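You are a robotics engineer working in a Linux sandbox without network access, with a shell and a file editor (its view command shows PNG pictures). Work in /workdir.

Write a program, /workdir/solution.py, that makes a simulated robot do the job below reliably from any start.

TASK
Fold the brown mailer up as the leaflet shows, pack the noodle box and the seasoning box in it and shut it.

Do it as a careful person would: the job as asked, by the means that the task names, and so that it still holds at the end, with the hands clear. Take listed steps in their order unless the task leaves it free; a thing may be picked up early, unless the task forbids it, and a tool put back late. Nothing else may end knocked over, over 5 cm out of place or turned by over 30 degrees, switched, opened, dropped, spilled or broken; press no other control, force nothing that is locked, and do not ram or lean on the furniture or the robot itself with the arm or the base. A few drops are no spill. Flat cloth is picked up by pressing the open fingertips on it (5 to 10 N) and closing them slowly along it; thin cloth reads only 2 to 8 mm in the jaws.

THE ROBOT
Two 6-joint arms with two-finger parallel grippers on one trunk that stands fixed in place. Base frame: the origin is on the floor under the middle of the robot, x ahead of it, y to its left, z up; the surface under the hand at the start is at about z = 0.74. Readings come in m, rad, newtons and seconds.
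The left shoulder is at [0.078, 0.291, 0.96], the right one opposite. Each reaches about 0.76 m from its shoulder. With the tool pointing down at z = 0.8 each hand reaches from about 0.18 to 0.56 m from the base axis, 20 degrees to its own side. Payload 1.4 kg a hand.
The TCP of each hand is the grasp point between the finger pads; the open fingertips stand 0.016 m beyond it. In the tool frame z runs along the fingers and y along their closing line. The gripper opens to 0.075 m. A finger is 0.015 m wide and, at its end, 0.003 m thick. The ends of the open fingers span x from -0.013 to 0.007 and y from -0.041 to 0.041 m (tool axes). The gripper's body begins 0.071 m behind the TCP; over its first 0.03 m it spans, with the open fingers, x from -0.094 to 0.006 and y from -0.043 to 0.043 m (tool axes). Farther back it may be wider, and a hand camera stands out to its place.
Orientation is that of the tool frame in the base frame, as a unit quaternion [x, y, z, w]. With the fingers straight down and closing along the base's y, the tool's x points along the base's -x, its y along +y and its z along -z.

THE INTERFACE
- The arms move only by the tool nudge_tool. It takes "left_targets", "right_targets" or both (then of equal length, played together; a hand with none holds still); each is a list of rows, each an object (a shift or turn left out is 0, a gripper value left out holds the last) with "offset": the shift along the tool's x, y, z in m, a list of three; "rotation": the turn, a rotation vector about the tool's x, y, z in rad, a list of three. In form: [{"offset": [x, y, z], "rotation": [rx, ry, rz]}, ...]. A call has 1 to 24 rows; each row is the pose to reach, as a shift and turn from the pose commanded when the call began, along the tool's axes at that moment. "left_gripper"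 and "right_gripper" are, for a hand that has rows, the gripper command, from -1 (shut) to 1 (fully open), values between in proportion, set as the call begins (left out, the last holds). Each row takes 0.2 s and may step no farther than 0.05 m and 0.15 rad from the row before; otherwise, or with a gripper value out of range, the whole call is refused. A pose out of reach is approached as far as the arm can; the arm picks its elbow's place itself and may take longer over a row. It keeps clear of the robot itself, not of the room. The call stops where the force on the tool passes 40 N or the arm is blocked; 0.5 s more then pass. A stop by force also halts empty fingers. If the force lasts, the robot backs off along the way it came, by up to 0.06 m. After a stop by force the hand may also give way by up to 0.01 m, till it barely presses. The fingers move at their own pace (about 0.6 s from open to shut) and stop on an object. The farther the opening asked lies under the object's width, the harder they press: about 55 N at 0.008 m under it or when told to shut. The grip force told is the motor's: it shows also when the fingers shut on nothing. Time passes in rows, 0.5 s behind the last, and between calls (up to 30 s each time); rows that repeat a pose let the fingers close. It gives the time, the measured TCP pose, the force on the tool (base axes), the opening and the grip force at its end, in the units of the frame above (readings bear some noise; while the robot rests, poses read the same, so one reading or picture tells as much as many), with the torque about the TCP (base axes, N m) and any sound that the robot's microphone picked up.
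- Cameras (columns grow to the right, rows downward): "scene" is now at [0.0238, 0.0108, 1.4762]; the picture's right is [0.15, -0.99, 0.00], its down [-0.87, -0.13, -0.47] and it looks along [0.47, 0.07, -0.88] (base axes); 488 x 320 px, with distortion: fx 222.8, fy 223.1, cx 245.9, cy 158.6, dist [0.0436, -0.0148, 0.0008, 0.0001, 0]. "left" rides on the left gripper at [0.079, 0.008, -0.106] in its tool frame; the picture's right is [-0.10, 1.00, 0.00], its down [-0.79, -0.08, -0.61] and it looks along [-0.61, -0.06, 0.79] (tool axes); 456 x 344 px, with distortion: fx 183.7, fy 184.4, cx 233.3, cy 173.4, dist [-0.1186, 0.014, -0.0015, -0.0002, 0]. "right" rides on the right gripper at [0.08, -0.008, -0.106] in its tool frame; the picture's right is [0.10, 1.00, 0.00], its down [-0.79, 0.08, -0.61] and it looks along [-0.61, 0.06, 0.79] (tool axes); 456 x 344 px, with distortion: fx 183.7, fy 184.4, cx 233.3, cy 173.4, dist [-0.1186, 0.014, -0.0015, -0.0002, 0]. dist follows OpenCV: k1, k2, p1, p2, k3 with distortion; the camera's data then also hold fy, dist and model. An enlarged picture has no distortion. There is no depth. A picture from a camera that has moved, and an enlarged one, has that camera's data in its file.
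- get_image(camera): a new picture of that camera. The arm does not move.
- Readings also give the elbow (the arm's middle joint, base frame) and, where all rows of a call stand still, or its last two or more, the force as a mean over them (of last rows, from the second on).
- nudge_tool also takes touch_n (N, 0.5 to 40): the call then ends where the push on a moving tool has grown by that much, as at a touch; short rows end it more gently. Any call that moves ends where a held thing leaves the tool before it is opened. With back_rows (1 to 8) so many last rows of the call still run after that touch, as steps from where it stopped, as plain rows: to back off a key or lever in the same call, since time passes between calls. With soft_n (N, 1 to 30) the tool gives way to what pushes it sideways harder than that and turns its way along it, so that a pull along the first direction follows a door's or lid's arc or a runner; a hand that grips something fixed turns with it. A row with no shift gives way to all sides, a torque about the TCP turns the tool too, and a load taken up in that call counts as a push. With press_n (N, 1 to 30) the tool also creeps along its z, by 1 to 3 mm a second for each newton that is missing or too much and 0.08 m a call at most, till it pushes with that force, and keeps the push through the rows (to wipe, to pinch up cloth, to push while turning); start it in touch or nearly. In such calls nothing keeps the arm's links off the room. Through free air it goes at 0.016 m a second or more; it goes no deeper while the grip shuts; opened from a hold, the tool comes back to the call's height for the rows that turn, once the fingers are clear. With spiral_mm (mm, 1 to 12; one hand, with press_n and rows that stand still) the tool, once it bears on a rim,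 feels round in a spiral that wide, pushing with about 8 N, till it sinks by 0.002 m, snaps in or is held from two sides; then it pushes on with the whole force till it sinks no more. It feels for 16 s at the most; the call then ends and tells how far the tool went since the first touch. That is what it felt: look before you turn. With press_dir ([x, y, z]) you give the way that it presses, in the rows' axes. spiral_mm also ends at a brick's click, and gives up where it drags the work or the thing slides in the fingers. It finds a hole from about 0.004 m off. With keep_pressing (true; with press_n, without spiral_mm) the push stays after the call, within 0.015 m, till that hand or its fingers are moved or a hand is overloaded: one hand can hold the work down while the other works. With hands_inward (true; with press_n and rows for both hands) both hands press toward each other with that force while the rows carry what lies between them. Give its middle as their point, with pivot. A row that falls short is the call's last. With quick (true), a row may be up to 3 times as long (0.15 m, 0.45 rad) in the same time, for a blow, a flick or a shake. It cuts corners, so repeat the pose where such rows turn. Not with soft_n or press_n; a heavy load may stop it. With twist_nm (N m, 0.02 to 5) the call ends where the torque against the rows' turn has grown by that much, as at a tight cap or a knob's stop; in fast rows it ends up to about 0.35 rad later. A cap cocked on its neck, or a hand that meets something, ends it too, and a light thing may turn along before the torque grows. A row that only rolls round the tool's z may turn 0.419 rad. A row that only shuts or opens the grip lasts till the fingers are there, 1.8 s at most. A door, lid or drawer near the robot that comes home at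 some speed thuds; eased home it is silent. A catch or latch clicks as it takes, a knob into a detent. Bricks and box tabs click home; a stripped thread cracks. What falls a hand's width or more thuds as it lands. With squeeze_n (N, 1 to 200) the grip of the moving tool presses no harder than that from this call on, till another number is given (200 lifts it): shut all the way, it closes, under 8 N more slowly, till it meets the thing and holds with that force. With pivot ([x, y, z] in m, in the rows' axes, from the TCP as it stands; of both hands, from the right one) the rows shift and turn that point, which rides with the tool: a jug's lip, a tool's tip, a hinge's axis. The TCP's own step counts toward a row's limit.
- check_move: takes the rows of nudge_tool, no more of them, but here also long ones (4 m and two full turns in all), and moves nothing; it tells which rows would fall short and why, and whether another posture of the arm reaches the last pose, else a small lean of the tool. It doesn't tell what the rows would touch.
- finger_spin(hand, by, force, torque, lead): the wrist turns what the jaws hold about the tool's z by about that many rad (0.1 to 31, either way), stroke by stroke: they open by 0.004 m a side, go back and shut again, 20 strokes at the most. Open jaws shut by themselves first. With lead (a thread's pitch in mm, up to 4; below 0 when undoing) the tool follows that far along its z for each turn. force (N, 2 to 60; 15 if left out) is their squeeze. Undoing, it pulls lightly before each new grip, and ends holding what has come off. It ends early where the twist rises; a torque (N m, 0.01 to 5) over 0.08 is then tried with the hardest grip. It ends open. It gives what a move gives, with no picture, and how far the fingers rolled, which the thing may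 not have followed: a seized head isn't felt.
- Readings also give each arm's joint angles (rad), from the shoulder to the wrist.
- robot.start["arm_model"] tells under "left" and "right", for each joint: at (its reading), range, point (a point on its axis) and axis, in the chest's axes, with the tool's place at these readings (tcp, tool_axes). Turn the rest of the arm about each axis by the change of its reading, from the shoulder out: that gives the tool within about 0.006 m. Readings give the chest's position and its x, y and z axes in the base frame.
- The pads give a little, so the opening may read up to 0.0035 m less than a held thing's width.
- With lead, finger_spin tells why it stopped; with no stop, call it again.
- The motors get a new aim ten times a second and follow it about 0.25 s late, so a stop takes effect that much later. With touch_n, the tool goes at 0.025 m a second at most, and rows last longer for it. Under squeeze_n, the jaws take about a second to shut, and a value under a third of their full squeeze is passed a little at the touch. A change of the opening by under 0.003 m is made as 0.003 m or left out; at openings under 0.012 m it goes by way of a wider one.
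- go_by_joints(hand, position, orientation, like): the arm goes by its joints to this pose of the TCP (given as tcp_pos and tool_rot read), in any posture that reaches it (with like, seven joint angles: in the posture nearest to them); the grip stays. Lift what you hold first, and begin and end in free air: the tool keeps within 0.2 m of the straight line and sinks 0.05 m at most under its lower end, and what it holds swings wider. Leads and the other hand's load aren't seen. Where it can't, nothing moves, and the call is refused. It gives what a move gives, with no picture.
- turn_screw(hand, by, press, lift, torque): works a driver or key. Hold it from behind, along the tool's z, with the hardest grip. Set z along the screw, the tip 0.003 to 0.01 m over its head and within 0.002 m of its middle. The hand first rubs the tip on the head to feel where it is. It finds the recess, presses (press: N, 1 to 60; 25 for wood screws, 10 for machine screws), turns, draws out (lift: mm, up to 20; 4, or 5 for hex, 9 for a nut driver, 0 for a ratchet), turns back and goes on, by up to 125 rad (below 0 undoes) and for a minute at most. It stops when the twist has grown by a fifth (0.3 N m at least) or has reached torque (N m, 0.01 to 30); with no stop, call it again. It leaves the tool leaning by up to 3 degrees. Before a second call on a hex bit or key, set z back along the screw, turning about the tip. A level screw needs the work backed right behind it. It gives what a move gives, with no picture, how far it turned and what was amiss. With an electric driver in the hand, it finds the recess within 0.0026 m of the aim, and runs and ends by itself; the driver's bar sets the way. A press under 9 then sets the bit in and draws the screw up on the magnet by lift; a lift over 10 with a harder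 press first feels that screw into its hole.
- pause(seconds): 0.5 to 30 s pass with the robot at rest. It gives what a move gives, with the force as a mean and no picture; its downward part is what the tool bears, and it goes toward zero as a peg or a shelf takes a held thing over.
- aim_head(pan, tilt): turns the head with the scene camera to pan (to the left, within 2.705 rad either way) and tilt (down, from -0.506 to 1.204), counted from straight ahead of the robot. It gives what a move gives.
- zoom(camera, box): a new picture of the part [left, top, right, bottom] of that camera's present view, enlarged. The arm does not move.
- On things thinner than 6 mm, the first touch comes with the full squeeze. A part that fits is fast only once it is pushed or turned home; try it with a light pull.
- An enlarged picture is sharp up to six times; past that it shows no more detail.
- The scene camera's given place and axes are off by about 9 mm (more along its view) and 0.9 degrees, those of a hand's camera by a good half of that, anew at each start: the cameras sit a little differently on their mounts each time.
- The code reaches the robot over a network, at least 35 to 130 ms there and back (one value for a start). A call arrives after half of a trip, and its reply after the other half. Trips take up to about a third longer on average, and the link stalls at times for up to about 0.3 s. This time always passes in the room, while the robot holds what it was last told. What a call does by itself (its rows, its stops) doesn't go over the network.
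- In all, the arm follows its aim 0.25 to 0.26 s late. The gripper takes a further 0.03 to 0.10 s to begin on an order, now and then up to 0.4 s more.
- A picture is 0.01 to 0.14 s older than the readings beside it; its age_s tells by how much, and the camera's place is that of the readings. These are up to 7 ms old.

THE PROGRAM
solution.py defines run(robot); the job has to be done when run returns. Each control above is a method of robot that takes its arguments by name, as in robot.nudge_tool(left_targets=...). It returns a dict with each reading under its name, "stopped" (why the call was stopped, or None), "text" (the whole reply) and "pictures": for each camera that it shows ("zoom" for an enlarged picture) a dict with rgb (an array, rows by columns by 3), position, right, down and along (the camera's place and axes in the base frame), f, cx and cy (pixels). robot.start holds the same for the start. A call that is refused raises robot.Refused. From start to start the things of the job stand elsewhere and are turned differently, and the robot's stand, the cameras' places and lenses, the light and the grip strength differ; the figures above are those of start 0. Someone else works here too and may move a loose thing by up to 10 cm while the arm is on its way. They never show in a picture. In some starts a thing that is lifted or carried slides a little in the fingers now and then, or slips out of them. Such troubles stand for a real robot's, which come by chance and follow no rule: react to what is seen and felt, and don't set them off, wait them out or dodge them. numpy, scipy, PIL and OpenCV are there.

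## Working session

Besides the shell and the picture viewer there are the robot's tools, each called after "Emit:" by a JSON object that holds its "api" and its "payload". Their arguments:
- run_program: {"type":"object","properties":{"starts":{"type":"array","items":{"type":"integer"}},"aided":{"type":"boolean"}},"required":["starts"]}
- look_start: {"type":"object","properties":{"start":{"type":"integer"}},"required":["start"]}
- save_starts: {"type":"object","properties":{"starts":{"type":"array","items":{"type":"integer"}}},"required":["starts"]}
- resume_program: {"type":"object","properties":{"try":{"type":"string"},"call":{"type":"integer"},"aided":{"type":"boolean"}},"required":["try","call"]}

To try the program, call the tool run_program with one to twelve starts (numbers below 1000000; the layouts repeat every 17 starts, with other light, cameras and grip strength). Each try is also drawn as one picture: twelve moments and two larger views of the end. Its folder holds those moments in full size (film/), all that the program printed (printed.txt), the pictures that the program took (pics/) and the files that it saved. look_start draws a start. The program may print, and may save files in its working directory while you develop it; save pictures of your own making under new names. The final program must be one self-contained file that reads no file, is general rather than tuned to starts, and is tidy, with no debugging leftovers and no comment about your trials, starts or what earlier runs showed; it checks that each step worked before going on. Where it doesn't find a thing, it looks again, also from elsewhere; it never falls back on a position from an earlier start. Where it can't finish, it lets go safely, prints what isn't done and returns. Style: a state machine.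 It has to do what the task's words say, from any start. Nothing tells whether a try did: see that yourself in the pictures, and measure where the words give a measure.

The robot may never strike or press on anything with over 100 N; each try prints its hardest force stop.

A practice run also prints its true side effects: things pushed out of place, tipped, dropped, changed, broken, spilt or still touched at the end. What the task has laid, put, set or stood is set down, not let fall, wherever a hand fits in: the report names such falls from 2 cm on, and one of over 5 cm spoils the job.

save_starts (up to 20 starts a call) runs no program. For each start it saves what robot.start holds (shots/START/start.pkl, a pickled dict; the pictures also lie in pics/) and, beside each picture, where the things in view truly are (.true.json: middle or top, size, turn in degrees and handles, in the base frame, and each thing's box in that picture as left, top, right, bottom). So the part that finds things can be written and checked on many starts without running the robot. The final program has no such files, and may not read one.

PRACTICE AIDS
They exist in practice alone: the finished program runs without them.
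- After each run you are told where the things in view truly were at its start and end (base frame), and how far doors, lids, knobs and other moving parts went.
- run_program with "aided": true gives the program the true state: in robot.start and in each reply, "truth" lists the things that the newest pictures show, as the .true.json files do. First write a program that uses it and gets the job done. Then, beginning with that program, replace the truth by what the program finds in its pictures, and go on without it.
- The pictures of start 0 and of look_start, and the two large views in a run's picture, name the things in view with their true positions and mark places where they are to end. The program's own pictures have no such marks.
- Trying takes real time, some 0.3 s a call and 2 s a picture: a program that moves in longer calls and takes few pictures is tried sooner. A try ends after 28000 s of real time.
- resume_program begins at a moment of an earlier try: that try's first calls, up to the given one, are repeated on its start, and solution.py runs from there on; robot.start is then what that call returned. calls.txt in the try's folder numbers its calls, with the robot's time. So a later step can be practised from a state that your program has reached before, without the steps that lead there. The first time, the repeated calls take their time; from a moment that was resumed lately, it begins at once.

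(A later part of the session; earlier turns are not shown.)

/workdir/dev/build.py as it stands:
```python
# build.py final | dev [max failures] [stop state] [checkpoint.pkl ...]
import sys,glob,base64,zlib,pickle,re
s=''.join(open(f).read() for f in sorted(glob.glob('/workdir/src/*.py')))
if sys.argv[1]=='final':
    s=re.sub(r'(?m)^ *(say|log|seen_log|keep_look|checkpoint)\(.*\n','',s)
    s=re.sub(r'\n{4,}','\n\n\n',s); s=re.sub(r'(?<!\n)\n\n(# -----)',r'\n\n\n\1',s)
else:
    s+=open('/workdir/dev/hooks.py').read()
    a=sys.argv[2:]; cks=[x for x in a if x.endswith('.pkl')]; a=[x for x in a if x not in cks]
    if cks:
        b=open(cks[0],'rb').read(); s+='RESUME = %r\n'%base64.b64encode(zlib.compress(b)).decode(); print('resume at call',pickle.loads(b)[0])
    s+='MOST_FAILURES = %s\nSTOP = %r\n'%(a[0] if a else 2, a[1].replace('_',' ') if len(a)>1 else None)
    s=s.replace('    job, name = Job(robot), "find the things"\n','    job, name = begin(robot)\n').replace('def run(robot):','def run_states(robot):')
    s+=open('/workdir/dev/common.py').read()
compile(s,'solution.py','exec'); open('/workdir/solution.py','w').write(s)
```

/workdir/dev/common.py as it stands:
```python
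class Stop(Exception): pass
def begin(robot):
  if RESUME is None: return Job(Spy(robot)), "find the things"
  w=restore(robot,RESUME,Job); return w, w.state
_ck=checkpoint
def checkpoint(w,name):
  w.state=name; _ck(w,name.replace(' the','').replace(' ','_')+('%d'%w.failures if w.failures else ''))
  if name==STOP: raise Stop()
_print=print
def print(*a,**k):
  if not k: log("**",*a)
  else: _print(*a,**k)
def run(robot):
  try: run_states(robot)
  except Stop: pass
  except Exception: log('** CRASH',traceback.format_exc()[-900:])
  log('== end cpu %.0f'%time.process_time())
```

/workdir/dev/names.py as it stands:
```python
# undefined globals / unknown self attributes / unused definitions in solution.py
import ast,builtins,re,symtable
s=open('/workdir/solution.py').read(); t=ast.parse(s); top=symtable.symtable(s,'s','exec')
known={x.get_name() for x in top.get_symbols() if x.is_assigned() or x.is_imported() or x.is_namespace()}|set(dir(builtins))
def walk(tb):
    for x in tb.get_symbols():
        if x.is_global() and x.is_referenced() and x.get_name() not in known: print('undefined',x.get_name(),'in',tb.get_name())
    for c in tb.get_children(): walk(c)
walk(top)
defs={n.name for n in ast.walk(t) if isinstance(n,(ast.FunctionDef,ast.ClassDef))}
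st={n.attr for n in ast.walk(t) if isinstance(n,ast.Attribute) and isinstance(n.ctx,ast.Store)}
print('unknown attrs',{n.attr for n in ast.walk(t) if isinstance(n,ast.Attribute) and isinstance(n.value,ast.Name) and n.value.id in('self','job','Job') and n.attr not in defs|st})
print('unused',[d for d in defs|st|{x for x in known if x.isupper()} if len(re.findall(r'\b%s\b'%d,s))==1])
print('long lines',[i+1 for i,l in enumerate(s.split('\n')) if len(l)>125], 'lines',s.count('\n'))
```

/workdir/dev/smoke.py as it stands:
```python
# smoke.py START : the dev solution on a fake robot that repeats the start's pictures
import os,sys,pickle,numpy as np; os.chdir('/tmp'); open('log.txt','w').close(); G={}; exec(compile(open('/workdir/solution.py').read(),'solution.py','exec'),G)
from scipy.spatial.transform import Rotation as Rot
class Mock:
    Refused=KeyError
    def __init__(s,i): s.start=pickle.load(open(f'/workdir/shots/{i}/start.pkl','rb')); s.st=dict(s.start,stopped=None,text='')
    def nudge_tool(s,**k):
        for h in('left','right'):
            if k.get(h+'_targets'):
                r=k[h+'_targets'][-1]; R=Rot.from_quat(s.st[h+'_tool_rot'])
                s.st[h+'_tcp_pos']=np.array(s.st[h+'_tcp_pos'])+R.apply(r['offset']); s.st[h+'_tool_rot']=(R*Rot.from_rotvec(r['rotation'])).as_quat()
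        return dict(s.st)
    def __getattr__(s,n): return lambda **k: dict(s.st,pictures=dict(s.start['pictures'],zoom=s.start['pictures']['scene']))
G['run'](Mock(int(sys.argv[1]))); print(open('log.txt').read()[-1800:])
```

```bash
cd /workdir; cat src/k_steps.py
```

```text
# ---------------------------------------------------------------- the leaflet's steps

SIDE_CREASES = "outer", "top", "inner"


def ear_guesses(side):
    return BACK_GUESSES, crease_guesses(("back ear", side)), crease_guesses(("front ear", side))


def levered_guesses(wall):
    """How far a wall's ears may have been bent back against the side flaps."""
    return [{(wall + " ear", side): angle for side in (1, -1)} for angle in (-10, -30, -50)]


def side_angles(side, outer, upper):
    """A side wall's creases, with the fold `upper` shared by the two along its top."""
    return {("outer", side): outer, ("top", side): upper / 2, ("inner", side): upper / 2}


def side_guesses(side):
    return [side_angles(side, *guess) for guess in ((0, 0), (30, 0), (50, 0), (50, 40), (50, 100), (90, 180))]


class Builder(Folder):

    @property
    def far(self):
        """The end of the mailer's x axis that points away from the robot, while its lid lies to a side."""
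        return 1 if self.mailer.frame[0, 0] > 0 else -1

    def lift_edge(self, hinge, side, spot, edge, length, forces):
        """Bends the tuck flap or the front wall a little, so that a finger gets under it."""
        for force in forces:
            self.slide_blank((50, 8))
            if self.mailer.angles[hinge] > 13:
                return
            holder, worker = self.arm_toward(-side * EY), self.arm_toward(side * EY)
            self.hold_down(holder, spot, 20, attitude(90 * side, 45, 180, self.far))
            self.peel(worker, edge, -90 * side, length, force, 90 + 90 * self.far)
            self.let_go(holder)
            self.mailer = self.mailer.changed({hinge: 24})
            self.park()
            self.look_at_crease(hinge, 40)
        if self.mailer.angles[hinge] <= 13:
            raise Trouble("the %s edge does not come up" % hinge)

    def lift_edges(self):
        self.lift_edge("flap", 1, (0, 195), (0, FLAP_END), FLAP_END - FLAP_Y, (5.3, 6.3, 7.3))
        self.lift_edge("front", -1, (30 * self.far, 0), (30 * self.far, -121), 62, (6.4, 7.0, 7.6))

    def raise_back(self, worker):
        """Raises the back wall half way, with a finger under the tuck flap."""
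        start, flap = self.mailer.angles["back"], self.mailer.angles["flap"]

        def under_flap(back, lid, flap):
            angles = {"back": back, "lid": lid, "flap": flap}
            return self.bearing(angles, "flap", (0, 275), attitude(270, 55, 180, self.far))

        self.slip_under(worker, under_flap(start, 0, flap - 6)[0], self.mailer.frame[:3, 1])
        way = [under_flap(a, 12 * min(1, (a - start) / 24), flap + 5 * min(1, (a - start) / 24))
               for a in (start + 4, start + 8, *np.linspace(start + 12, 104, 13))]
        self.move({worker: [worker.pushing(T, normal) for T, normal in way]}, step=20, rest=1)
        say(self, worker, tag="raise")
        self.read(self.robot.pause(seconds=5))
        self.move({worker: [under_flap(a, lid, flap)[0] for a, lid in ((92, 9), (80, 5), (68, 2), (56, 0), (44, 0))]},
                  step=25)
        self.mailer = self.mailer.changed({"back": 54})
        if self.look_at_crease("back") < 40:
            raise Trouble("the back wall does not come up")

    def fold_back(self):
        self.slide_blank((50, 8))
        holder, worker = self.arm_toward(-EY), self.arm_toward(EY)
        self.hold_down(holder, (0, -32), 15, *(attitude(90, lean, 180, self.far) for lean in (35, 47, 58)))
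        if self.mailer.angles["back"] < 40:
            self.raise_back(worker)
        outward, start = self.mailer.frame[:3, 1], self.mailer.angles["back"] - 10
        turned = schedule(self.far, (95, 270, 65, 180), (140, 270, 35, 180))
        T = self.bearing({"back": start}, "back", (0, 108), turned(start))[0]
        self.travel(worker, pose(80 * outward + 5 * EZ) @ T, 0, keep=8)
        self.bend(worker, "back", (0, 108), turned, start, 150 + 3 * self.failures, 25,
                  ramp((50, 0), (80, 3), (134, 4), (146, 10)))
        self.move({worker: [pose(60 * outward + 10 * EZ) @ worker.pose]})
        self.let_go(holder)
        self.park()
        self.look_at_mailer(crease_guesses("back"), levered_guesses("back"))
        if self.mailer.angles["back"] < 83 - 2 * self.failures:
            raise Trouble("the back wall springs back")

    def fold_front(self):
        self.slide_blank((50, 8))
        holder, worker = self.arm_toward(EY), self.arm_toward(-EY)
        self.hold_down(holder, (-24 * self.far, 26), 15, attitude(26, 28, 180, self.far))
        outward, spot = -self.mailer.frame[:3, 1], (-24 * self.far, -106)
        turned = schedule(self.far, (40, 90, 55, 180), (100, 90, 64, 180))
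        start = self.mailer.angles["front"]
        self.slip_under(worker, self.bearing({"front": start - 6}, "front", spot, turned(start))[0], outward)
        self.bend(worker, "front", spot, turned, start + 4, 155 + 2 * self.failures, 25,
                  ramp((25, 0), (45, 3), (134, 3), (146, 10)))
        self.move({worker: [pose(40 * outward + 40 * EZ) @ worker.pose]})
        self.let_go(holder)
        self.park()
        self.look_at_mailer(crease_guesses("front"), levered_guesses("front"))
        if self.mailer.angles["front"] < 82 - 2 * self.failures:
            raise Trouble("the front wall springs back")

    def front_grasp(self, x, lean, side):
        """A hand that pinches the front wall and leans toward this end of it."""
        wall = inverse(self.mailer.frame) @ self.mailer.frames()["front"]
        return pose(apply(wall, (x * side, -98, CARD / 2))) @ attitude(180, lean, 0, side)

    def face_front(self):
        """Takes the mailer by its front wall to where this faces the robot, unless it stands there."""
        goal = placed(max(380, self.near_edge + 72), 0, -90)
        for _ in range(4):
            self.look_at_mailer()
            if (vec(*apart(self.mailer.frame, goal)) < (20, 6)).all() and self.mailer.frame[0, 3] > self.near_edge + 65:
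                return
            way = line(self.mailer.frame, goal)
            holds = [(self.right if side > 0 else self.left, self.front_grasp(x, lean, side))
                     for x, lean in ((35, 20), (26, 47), (0, 5)) for side in (-self.far, self.far)]
            holds = [(arm, grasp) for arm, grasp in holds if arm.margin([T @ grasp for T in way]) > 0.05
                     and self.can_reach(arm, [way[0] @ grasp @ shift(z=-z) for z in (0, 55)], 26,
                                        self.room(arm, but=["front"]))]
            if not holds:
                raise Trouble("no hand can turn the mailer")
            arm, grasp = holds[0]
            self.pinch(arm, grasp)
            self.move({arm: [T @ grasp for T in line(self.mailer.frame, goal)]}, step=20, swing=5, rest=2)
            self.mailer = self.mailer.changed(frame=goal)
            if self.fit_mailer(spread=LYING * 2):
                self.move({arm: [goal @ inverse(self.mailer.frame) @ arm.aim]}, step=8, swing=3, rest=2)
                self.mailer = self.mailer.changed(frame=goal)
            say(self, arm, tag="turned")
            self.let_loose()
        raise Trouble("the mailer does not come round")

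    def hold_front(self, side, force):
        """The hand that does not work on this side pinches the front wall and presses the mailer on the table."""
        self.face_front()
        holder, grasp = self.arm_toward(-side * EX), self.front_grasp(26, 47, -side)
        self.pinch(holder, grasp)
        self.move({holder: [holder.pushing(self.mailer.frame @ grasp, -force * EZ)]}, step=4, rest=1)

    def let_loose(self):
        """The holding hand lets go of the front wall."""
        holder = self.holder
        self.move({holder: [holder.pose]})
        self.grip({holder: 26})
        self.move({holder: [holder.aim @ shift(z=-55)]}, step=20)
        self.park(holder)

    def fold_ear(self, wall, side, goal):
        """Folds an ear over so far that it stays square to its wall. The back wall yields meanwhile."""
        worker, hinge, back = self.arm_toward(side * EX), (wall + " ear", side), self.mailer.angles["back"]
        start, give, inset = self.mailer.angles[hinge] - 14, None, None
        if wall == "front":
            spot, choices = (137 * side, -83), [schedule(side, (20, 163, 40, 217), (145, 188, 38, 195))]
        else:
            spot, inset = (135 * side, 83), ramp((0, 4), (30, 8 + 2 * self.failures), (85, 8), (130, 0))
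            choices = [schedule(side, (20, azimuth, 49, 285), (145, 110, 47, 250)) for azimuth in (193, 187, 181)]
            give = None if "back" in self.locked else ramp((100, back), (147, min(back, 76)))
        for turned in choices:
            before = self.bearing({hinge: start}, hinge, spot, turned(start))[0] @ shift(z=-40)
            if self.can_reach(worker, [before], 0, Room([], self.far_limit), gap=6):
                break
        self.travel(worker, before, 0, keep=8)
        self.bend(worker, hinge, spot, turned, start, goal, give=give, inset=inset)
        self.move({worker: [worker.pose @ shift(z=-60)]})

    def right_back(self, side):
        """Brings the back wall upright again, by a push on a wing of the lid."""
        worker, turned = self.arm_toward(side * EX), attitude(172, 55, 0, side)
        start = self.mailer.angles["back"] - 9

        def at(angle):
            return self.bearing({"back": angle}, ("wing", side), (125 * side, 190), turned)[0]

        self.travel(worker, at(start) @ shift(z=-50), 0, keep=10)
        self.move({worker: [at(angle) for angle in np.linspace(start, 94, 6)]}, step=15, rest=2)
        say(self, worker, tag="upright")
        self.move({worker: [at(86), at(78), at(72), at(72) @ shift(z=-60)]}, step=12)
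        self.mailer = self.mailer.changed({"back": 86})

    def set_ears(self, side):
        """Makes the ears of a side stand square and the back wall upright, pushing further each time."""
        pushes = {"back": 0, "front": 0, "wall": 0}
        while max(pushes.values()) < 4:
            self.look_at_mailer(*ear_guesses(side))
            angles = self.mailer.angles
            open_ears = [wall for wall in ("back", "front") if angles[wall + " ear", side] < 85]
            least = 80 if "back" in open_ears else 62 if open_ears else 85
            if angles["back"] < least - 2 * pushes["wall"]:
                self.right_back(side)
                pushes["wall"] += 1
            elif open_ears:
                self.fold_ear(open_ears[0], side, min(156 + 5 * pushes[open_ears[0]], 166))
                pushes[open_ears[0]] += 1
            else:
                return
        raise Trouble("the ears do not stay square")

    def fold_ears(self, side):
        self.hold_front(side, 14)
        self.set_ears(side)
        self.park(self.arm_toward(side * EX))
        self.let_loose()

    def raise_side(self, side):
        """Tilts the mailer so that a finger gets under a side flap, and folds this up."""
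        worker, holder = self.arm_toward(side * EX), self.holder
        grasp, turned = self.front_grasp(26, 47, -side), attitude(180, 55, 270, side)
        frame = self.mailer.frame
        outward = side * frame[:3, 0]

        def under(angle, radius):
            return self.bearing({("outer", side): angle}, ("outer", side), (side * (SIDE_X + radius), -35), turned)

        self.travel(worker, pose(40 * outward + 30 * EZ) @ under(0, 125)[0], 0)
        tilt = turn(EY, -(7 + self.failures) * side, (-SIDE_X * side, 0, 0))
        self.move({holder: [frame @ tilt @ grasp]}, step=5, swing=2, rest=1)
        say(self, holder, tag="tilted")
        self.slip_under(worker, under(0, 112)[0], outward)
        self.move({holder: [holder.pushing(frame @ grasp, -12 * EZ)], worker: [under(12, 114)[0]]},
                  step=6, swing=2, rest=1)
        way = [under(*key) for key in ((22, 114), (32, 112), (42, 108), (50, 95), (56, 75), (60, 52))]
        self.move({worker: [worker.pushing(T, 1.5 * normal) for T, normal in way]}, step=14)
        say(self, worker, tag="raised")
        self.bend(worker, ("outer", side), (side * (SIDE_X + 52), -35), lambda angle: turned, 66, 96, 6)
        self.move({worker: [pose(70 * outward + 10 * EZ) @ worker.pose]})
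        self.park(worker)
        self.look_at_mailer(side_guesses(side))
        if self.mailer.angles["outer", side] < 35:
            raise Trouble("the side wall does not come up")

    def astride(self, side, angles, depth, tilt, width=None):
        """An open hand with one fingertip on the inner wall, `depth` from its crease, and the other outside.

        Gives its pose, the way the fingertip pushes and the opening at which the other one meets the outer wall.
        """
        turned = turn(EY, side * tilt) @ attitude(90, 40 - tilt / 5, 270)
        angles = {(name, side): a for name, a in zip(SIDE_CREASES, angles)}
        T, normal = self.bearing(angles, ("inner", side), (side * (INNER_X + depth), -5), turned)
        if width is None:
            width = (SIDE_X + CARD / 2 - side * (inverse(self.mailer.frame) @ T)[0, 3]) / cos(tilt) - 2
        across = T[:3, 1] * np.sign(side * T[:3, 1] @ self.mailer.frame[:3, 0])
        return pose((width / 2 + 2) * across) @ T, normal, width

    def roll_side(self, side):
        worker = self.arm_toward(side * EX)
        outward = side * self.mailer.frame[:3, 0]
        opening = self.astride(side, (90, 90, 0), 18, 55)[2]

        def opened(outer, top, force):
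            T, normal, _ = self.astride(side, (outer, top, 0), 18, 55, opening)
            return worker.pushing(T, force * normal - 5 * (top / 90) ** 2 * outward)

        start = self.mailer.angles["outer", side] - 5
        self.travel(worker, pose(35 * outward) @ opened(start, 0, 0), opening, keep=8)
        self.move({worker: [opened(a, 0, 1) for a in np.linspace(start, 90, 5)]}, step=12)
        for tops in ((8, 20, 35), (50, 65), (80, 92)):
            self.move({worker: [opened(90, top, 7) for top in tops]}, step=6, rest=1)
            say(self, worker, tag="top %d" % tops[-1])
            if np.linalg.norm(worker.push) > 24:
                raise Trouble("the side wall does not roll over the ears")
        for inner, depth, tilt, down in ((15, 22, 45, 6), (30, 28, 28, 5), (46, 35, 10, 3), (60, 42, 0, 1)):
            T, _, width = self.astride(side, (90, 95, inner), depth, tilt)
            self.move({worker: [worker.pushing(T, -5 * outward - down * EZ)]}, {worker: width},
                      swing=5, rest=1, squeeze_n=25)
            say(self, worker, tag="close %d" % width)

    def on_side(self, side, width, tilt=0):
        """A hand astride the double wall, with its outer finger against it."""
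        at = shift(side * (SIDE_X + CARD / 2 - width / 2), -5, 24)
        return self.mailer.frame @ at @ turn(EY, side * tilt) @ attitude(90, 40, 270)

    def regrasp_side(self, side):
        worker, T = self.arm_toward(side * EX), self.on_side(side, 16)
        self.travel(worker, shift(z=60) @ T, 34, keep=8)
        self.move({worker: [T]}, step=12, rest=1)

    def squeeze_side(self, side):
        """Rocks the shut jaws till the tabs stand over their slots; a last tilt inward shears them down."""
        worker, outward = self.arm_toward(side * EX), side * self.mailer.frame[:3, 0]

        def rock(tilt, down=3):
            T = worker.pushing(self.on_side(side, worker.width, tilt), -3 * outward - down * EZ)
            self.move({worker: [T]}, {worker: 0}, swing=4, rest=1, squeeze_n=25)
            say(self, worker, tag="rock %d" % tilt)
            return worker.width < 10.3

        home = 0
        for tilt in (0,) + (8, -2) * 7:
            home += rock(tilt)
            if home == 2:
                break
        for tilt in (-6, -9 - self.failures):
            rock(tilt, 8)
        self.move({worker: [worker.pose]})
        self.grip({worker: worker.width + 20})
        self.move({worker: [shift(z=75) @ worker.aim]}, step=20)
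        self.mailer = self.mailer.changed(side_angles(side, 90, 180))
        self.park(worker)
        self.look_at_mailer(side_guesses(side))
        say(self, worker, tag="rolled")
        if self.mailer.angles["outer", side] < 78:
            raise Trouble("the inner wall does not stay down")

    def seat_side(self, side):
        """Presses on the rolled wall's top, so that its tabs go home."""
        worker = self.arm_toward(side * EX)
        T = self.mailer.frame @ touching(vec(92 * side, 0, 67), -EZ, attitude(94, 30, 0, side))
        beside = pose(25 * side * self.mailer.frame[:3, 0] + 28 * EZ) @ T
        self.travel(worker, beside, 0, keep=10)
        self.move({worker: [shift(z=14) @ T, shift(z=6) @ T, T]}, step=8, rest=1)
        for force in (10, 22):
            self.move({worker: [worker.pushing(shift(z=-1) @ T, -force * EZ)]}, rest=2)
            say(self, worker, tag="seat %d %s" % (force, worker.force))
        self.move({worker: [worker.pose, shift(z=14) @ T, beside]}, step=8)
        self.park(worker)

    def fold_side(self, side):
        """Makes a double side wall round the ears."""
        self.hold_front(side, 12)
        if self.mailer.angles["outer", side] < 35:
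            self.set_ears(side)
            self.raise_side(side)
        rolled = self.mailer.angles["outer", side] >= 78
        self.clicks *= rolled
        if not self.clicks:
            (self.regrasp_side if rolled else self.roll_side)(side)
            self.squeeze_side(side)
            self.seat_side(side)
        self.let_loose()
        self.look_at_mailer(side_guesses(side))
        if self.mailer.angles["outer", side] < 78 or not self.clicks:
            raise Trouble("the side wall's tabs have not gone home")
        square = ["front", "back"] + [(name, side) for name in SIDE_CREASES + ("front ear", "back ear")]
        self.mailer = self.mailer.changed(dict.fromkeys(square, 90.0))
        self.locked |= set(square)
```

```bash
cd /workdir; python3 dev/build.py dev 4 && timeout 500 python3 dev/dry.py runs/063_start139/ck_lift_edges.pkl 2>&1 | tail -15; timeout 300 python3 dev/smoke.py 0 2>&1 | tail -8
```

```text
    [0, 0] 0s margin 9.00  gap 999 
lift the edges    [23, 242] 1s margin 0.28 l:hold_down gap 28 l:hold_down
fold the back wall    [44, 426] 1s margin 0.25 l:slip_under gap 7 r:hold_down
fold the front wall    [63, 576] 3s margin 0.10 l:hold_down gap 12 r:fold_front
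fold the right ears    [103, 856] 2s margin 0.14 l:pinch gap 17 r:fold_ear
fold the left ears    [135, 1053] 1s margin 0.16 l:fold_ear gap 17 l:fold_ear
fold the right side    [179, 1359] 2s margin 0.10 r:seat_side gap 11 r:squeeze_side
fold the left side    [223, 1661] 3s margin 0.28 l:raise_side gap 11 l:squeeze_side
pack the noodle box    [238, 1765] 1s margin 0.10 l:put_in gap 0 l:put_in
pack the seasoning box    [253, 1864] 2s margin 0.10 r:put_in gap 12 r:take_box
fold the right wing    [270, 2009] 2s margin 0.28 l:let_loose gap 30 r:fold_wing
fold the left wing    [287, 2153] 2s margin 0.28 l:fold_wing gap 30 l:fold_wing
shut the lid** The mailer is folded, packed and shut.
    [323, 2485] 3s margin 0.10 r:<lambda> gap 11 l:block_back

== checkpoint calibrate_cameras3 call 63 t 0 
   look#64 0.86 n233  
** Trouble in 'calibrate the cameras': the left camera does not find the blank where it was
   look#79 0.86 n233  
   look#80 0.86 n233  
** Not done: calibrate the cameras, make room, slide the blank, calibrate the arms, lift the edges, fold the back wall, fold the front wall, fold the right ears, fold the left ears, fold the right side, fold the left side, pack the noodle box, pack the seasoning box, fold the right wing, fold the left wing, shut the lid
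== end cpu 11
```

```bash
cd /workdir; python3 dev/build.py final && python3 dev/names.py; awk 'length>120' solution.py | wc -l; cp solution.py dev/final_078.py; rm -rf dev/src_078; cp -r src dev/src_078; ls runs | tail -3; diff dev/final_076.py solution.py
```

```text
unknown attrs {'PITCH', 'CORNER'}
unused ['run']
long lines [] lines 2252
0
076_start266
076_start267
076_start269
772c772
<         strength = np.where(self.rim[:, None], tint * (light < 0.3) / 0.22, flutes * (abs(tint) < 0.3))
---
>         strength = np.where(self.rim[:, None], tint * (light < 0.3) / 0.12, flutes * (abs(tint) < 0.3))
1015a1016
> ROUGHLY = vec(10, 10, 0.2, 0.05, 0.05, 4)
1018a1020,1023
> def laid_down(mailer):
>     return mailer.changed(frame=placed(*mailer.frame[:2, 3], yaw_of(mailer.frame)))
> 
> 
1117a1123,1126
>     def doubt(self, spread):
>         """This uncertainty of the mailer's place, widened while the head's camera is not calibrated."""
>         return spread if self.places else np.maximum(spread, UNCALIBRATED)
> 
1122c1131
<             fits = [Fit(shape.changed(frame=T), [picture], vec(10, 10, 0.2, 0.05, 0.05, 4))
---
>             fits = [Fit(shape.changed(frame=T), [picture], self.doubt(ROUGHLY))
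1125c1134
<             return best.mailer if best.share > 0.45 else None
---
>             return laid_down(best.mailer) if best.share > 0.45 else None
1140c1149
<         known, spread = self.mailer, spread if self.places else np.maximum(spread, UNCALIBRATED)
---
>         known, spread = self.mailer, self.doubt(spread)
1152c1161
<         if fit.share < 0.6:
---
>         if fit.share < 0.7:
1155,1156c1164
<             T = fit.mailer.frame
<             self.mailer = fit.mailer.changed(frame=placed(*T[:2, 3], yaw_of(T)))
---
>             self.mailer = laid_down(fit.mailer)
```

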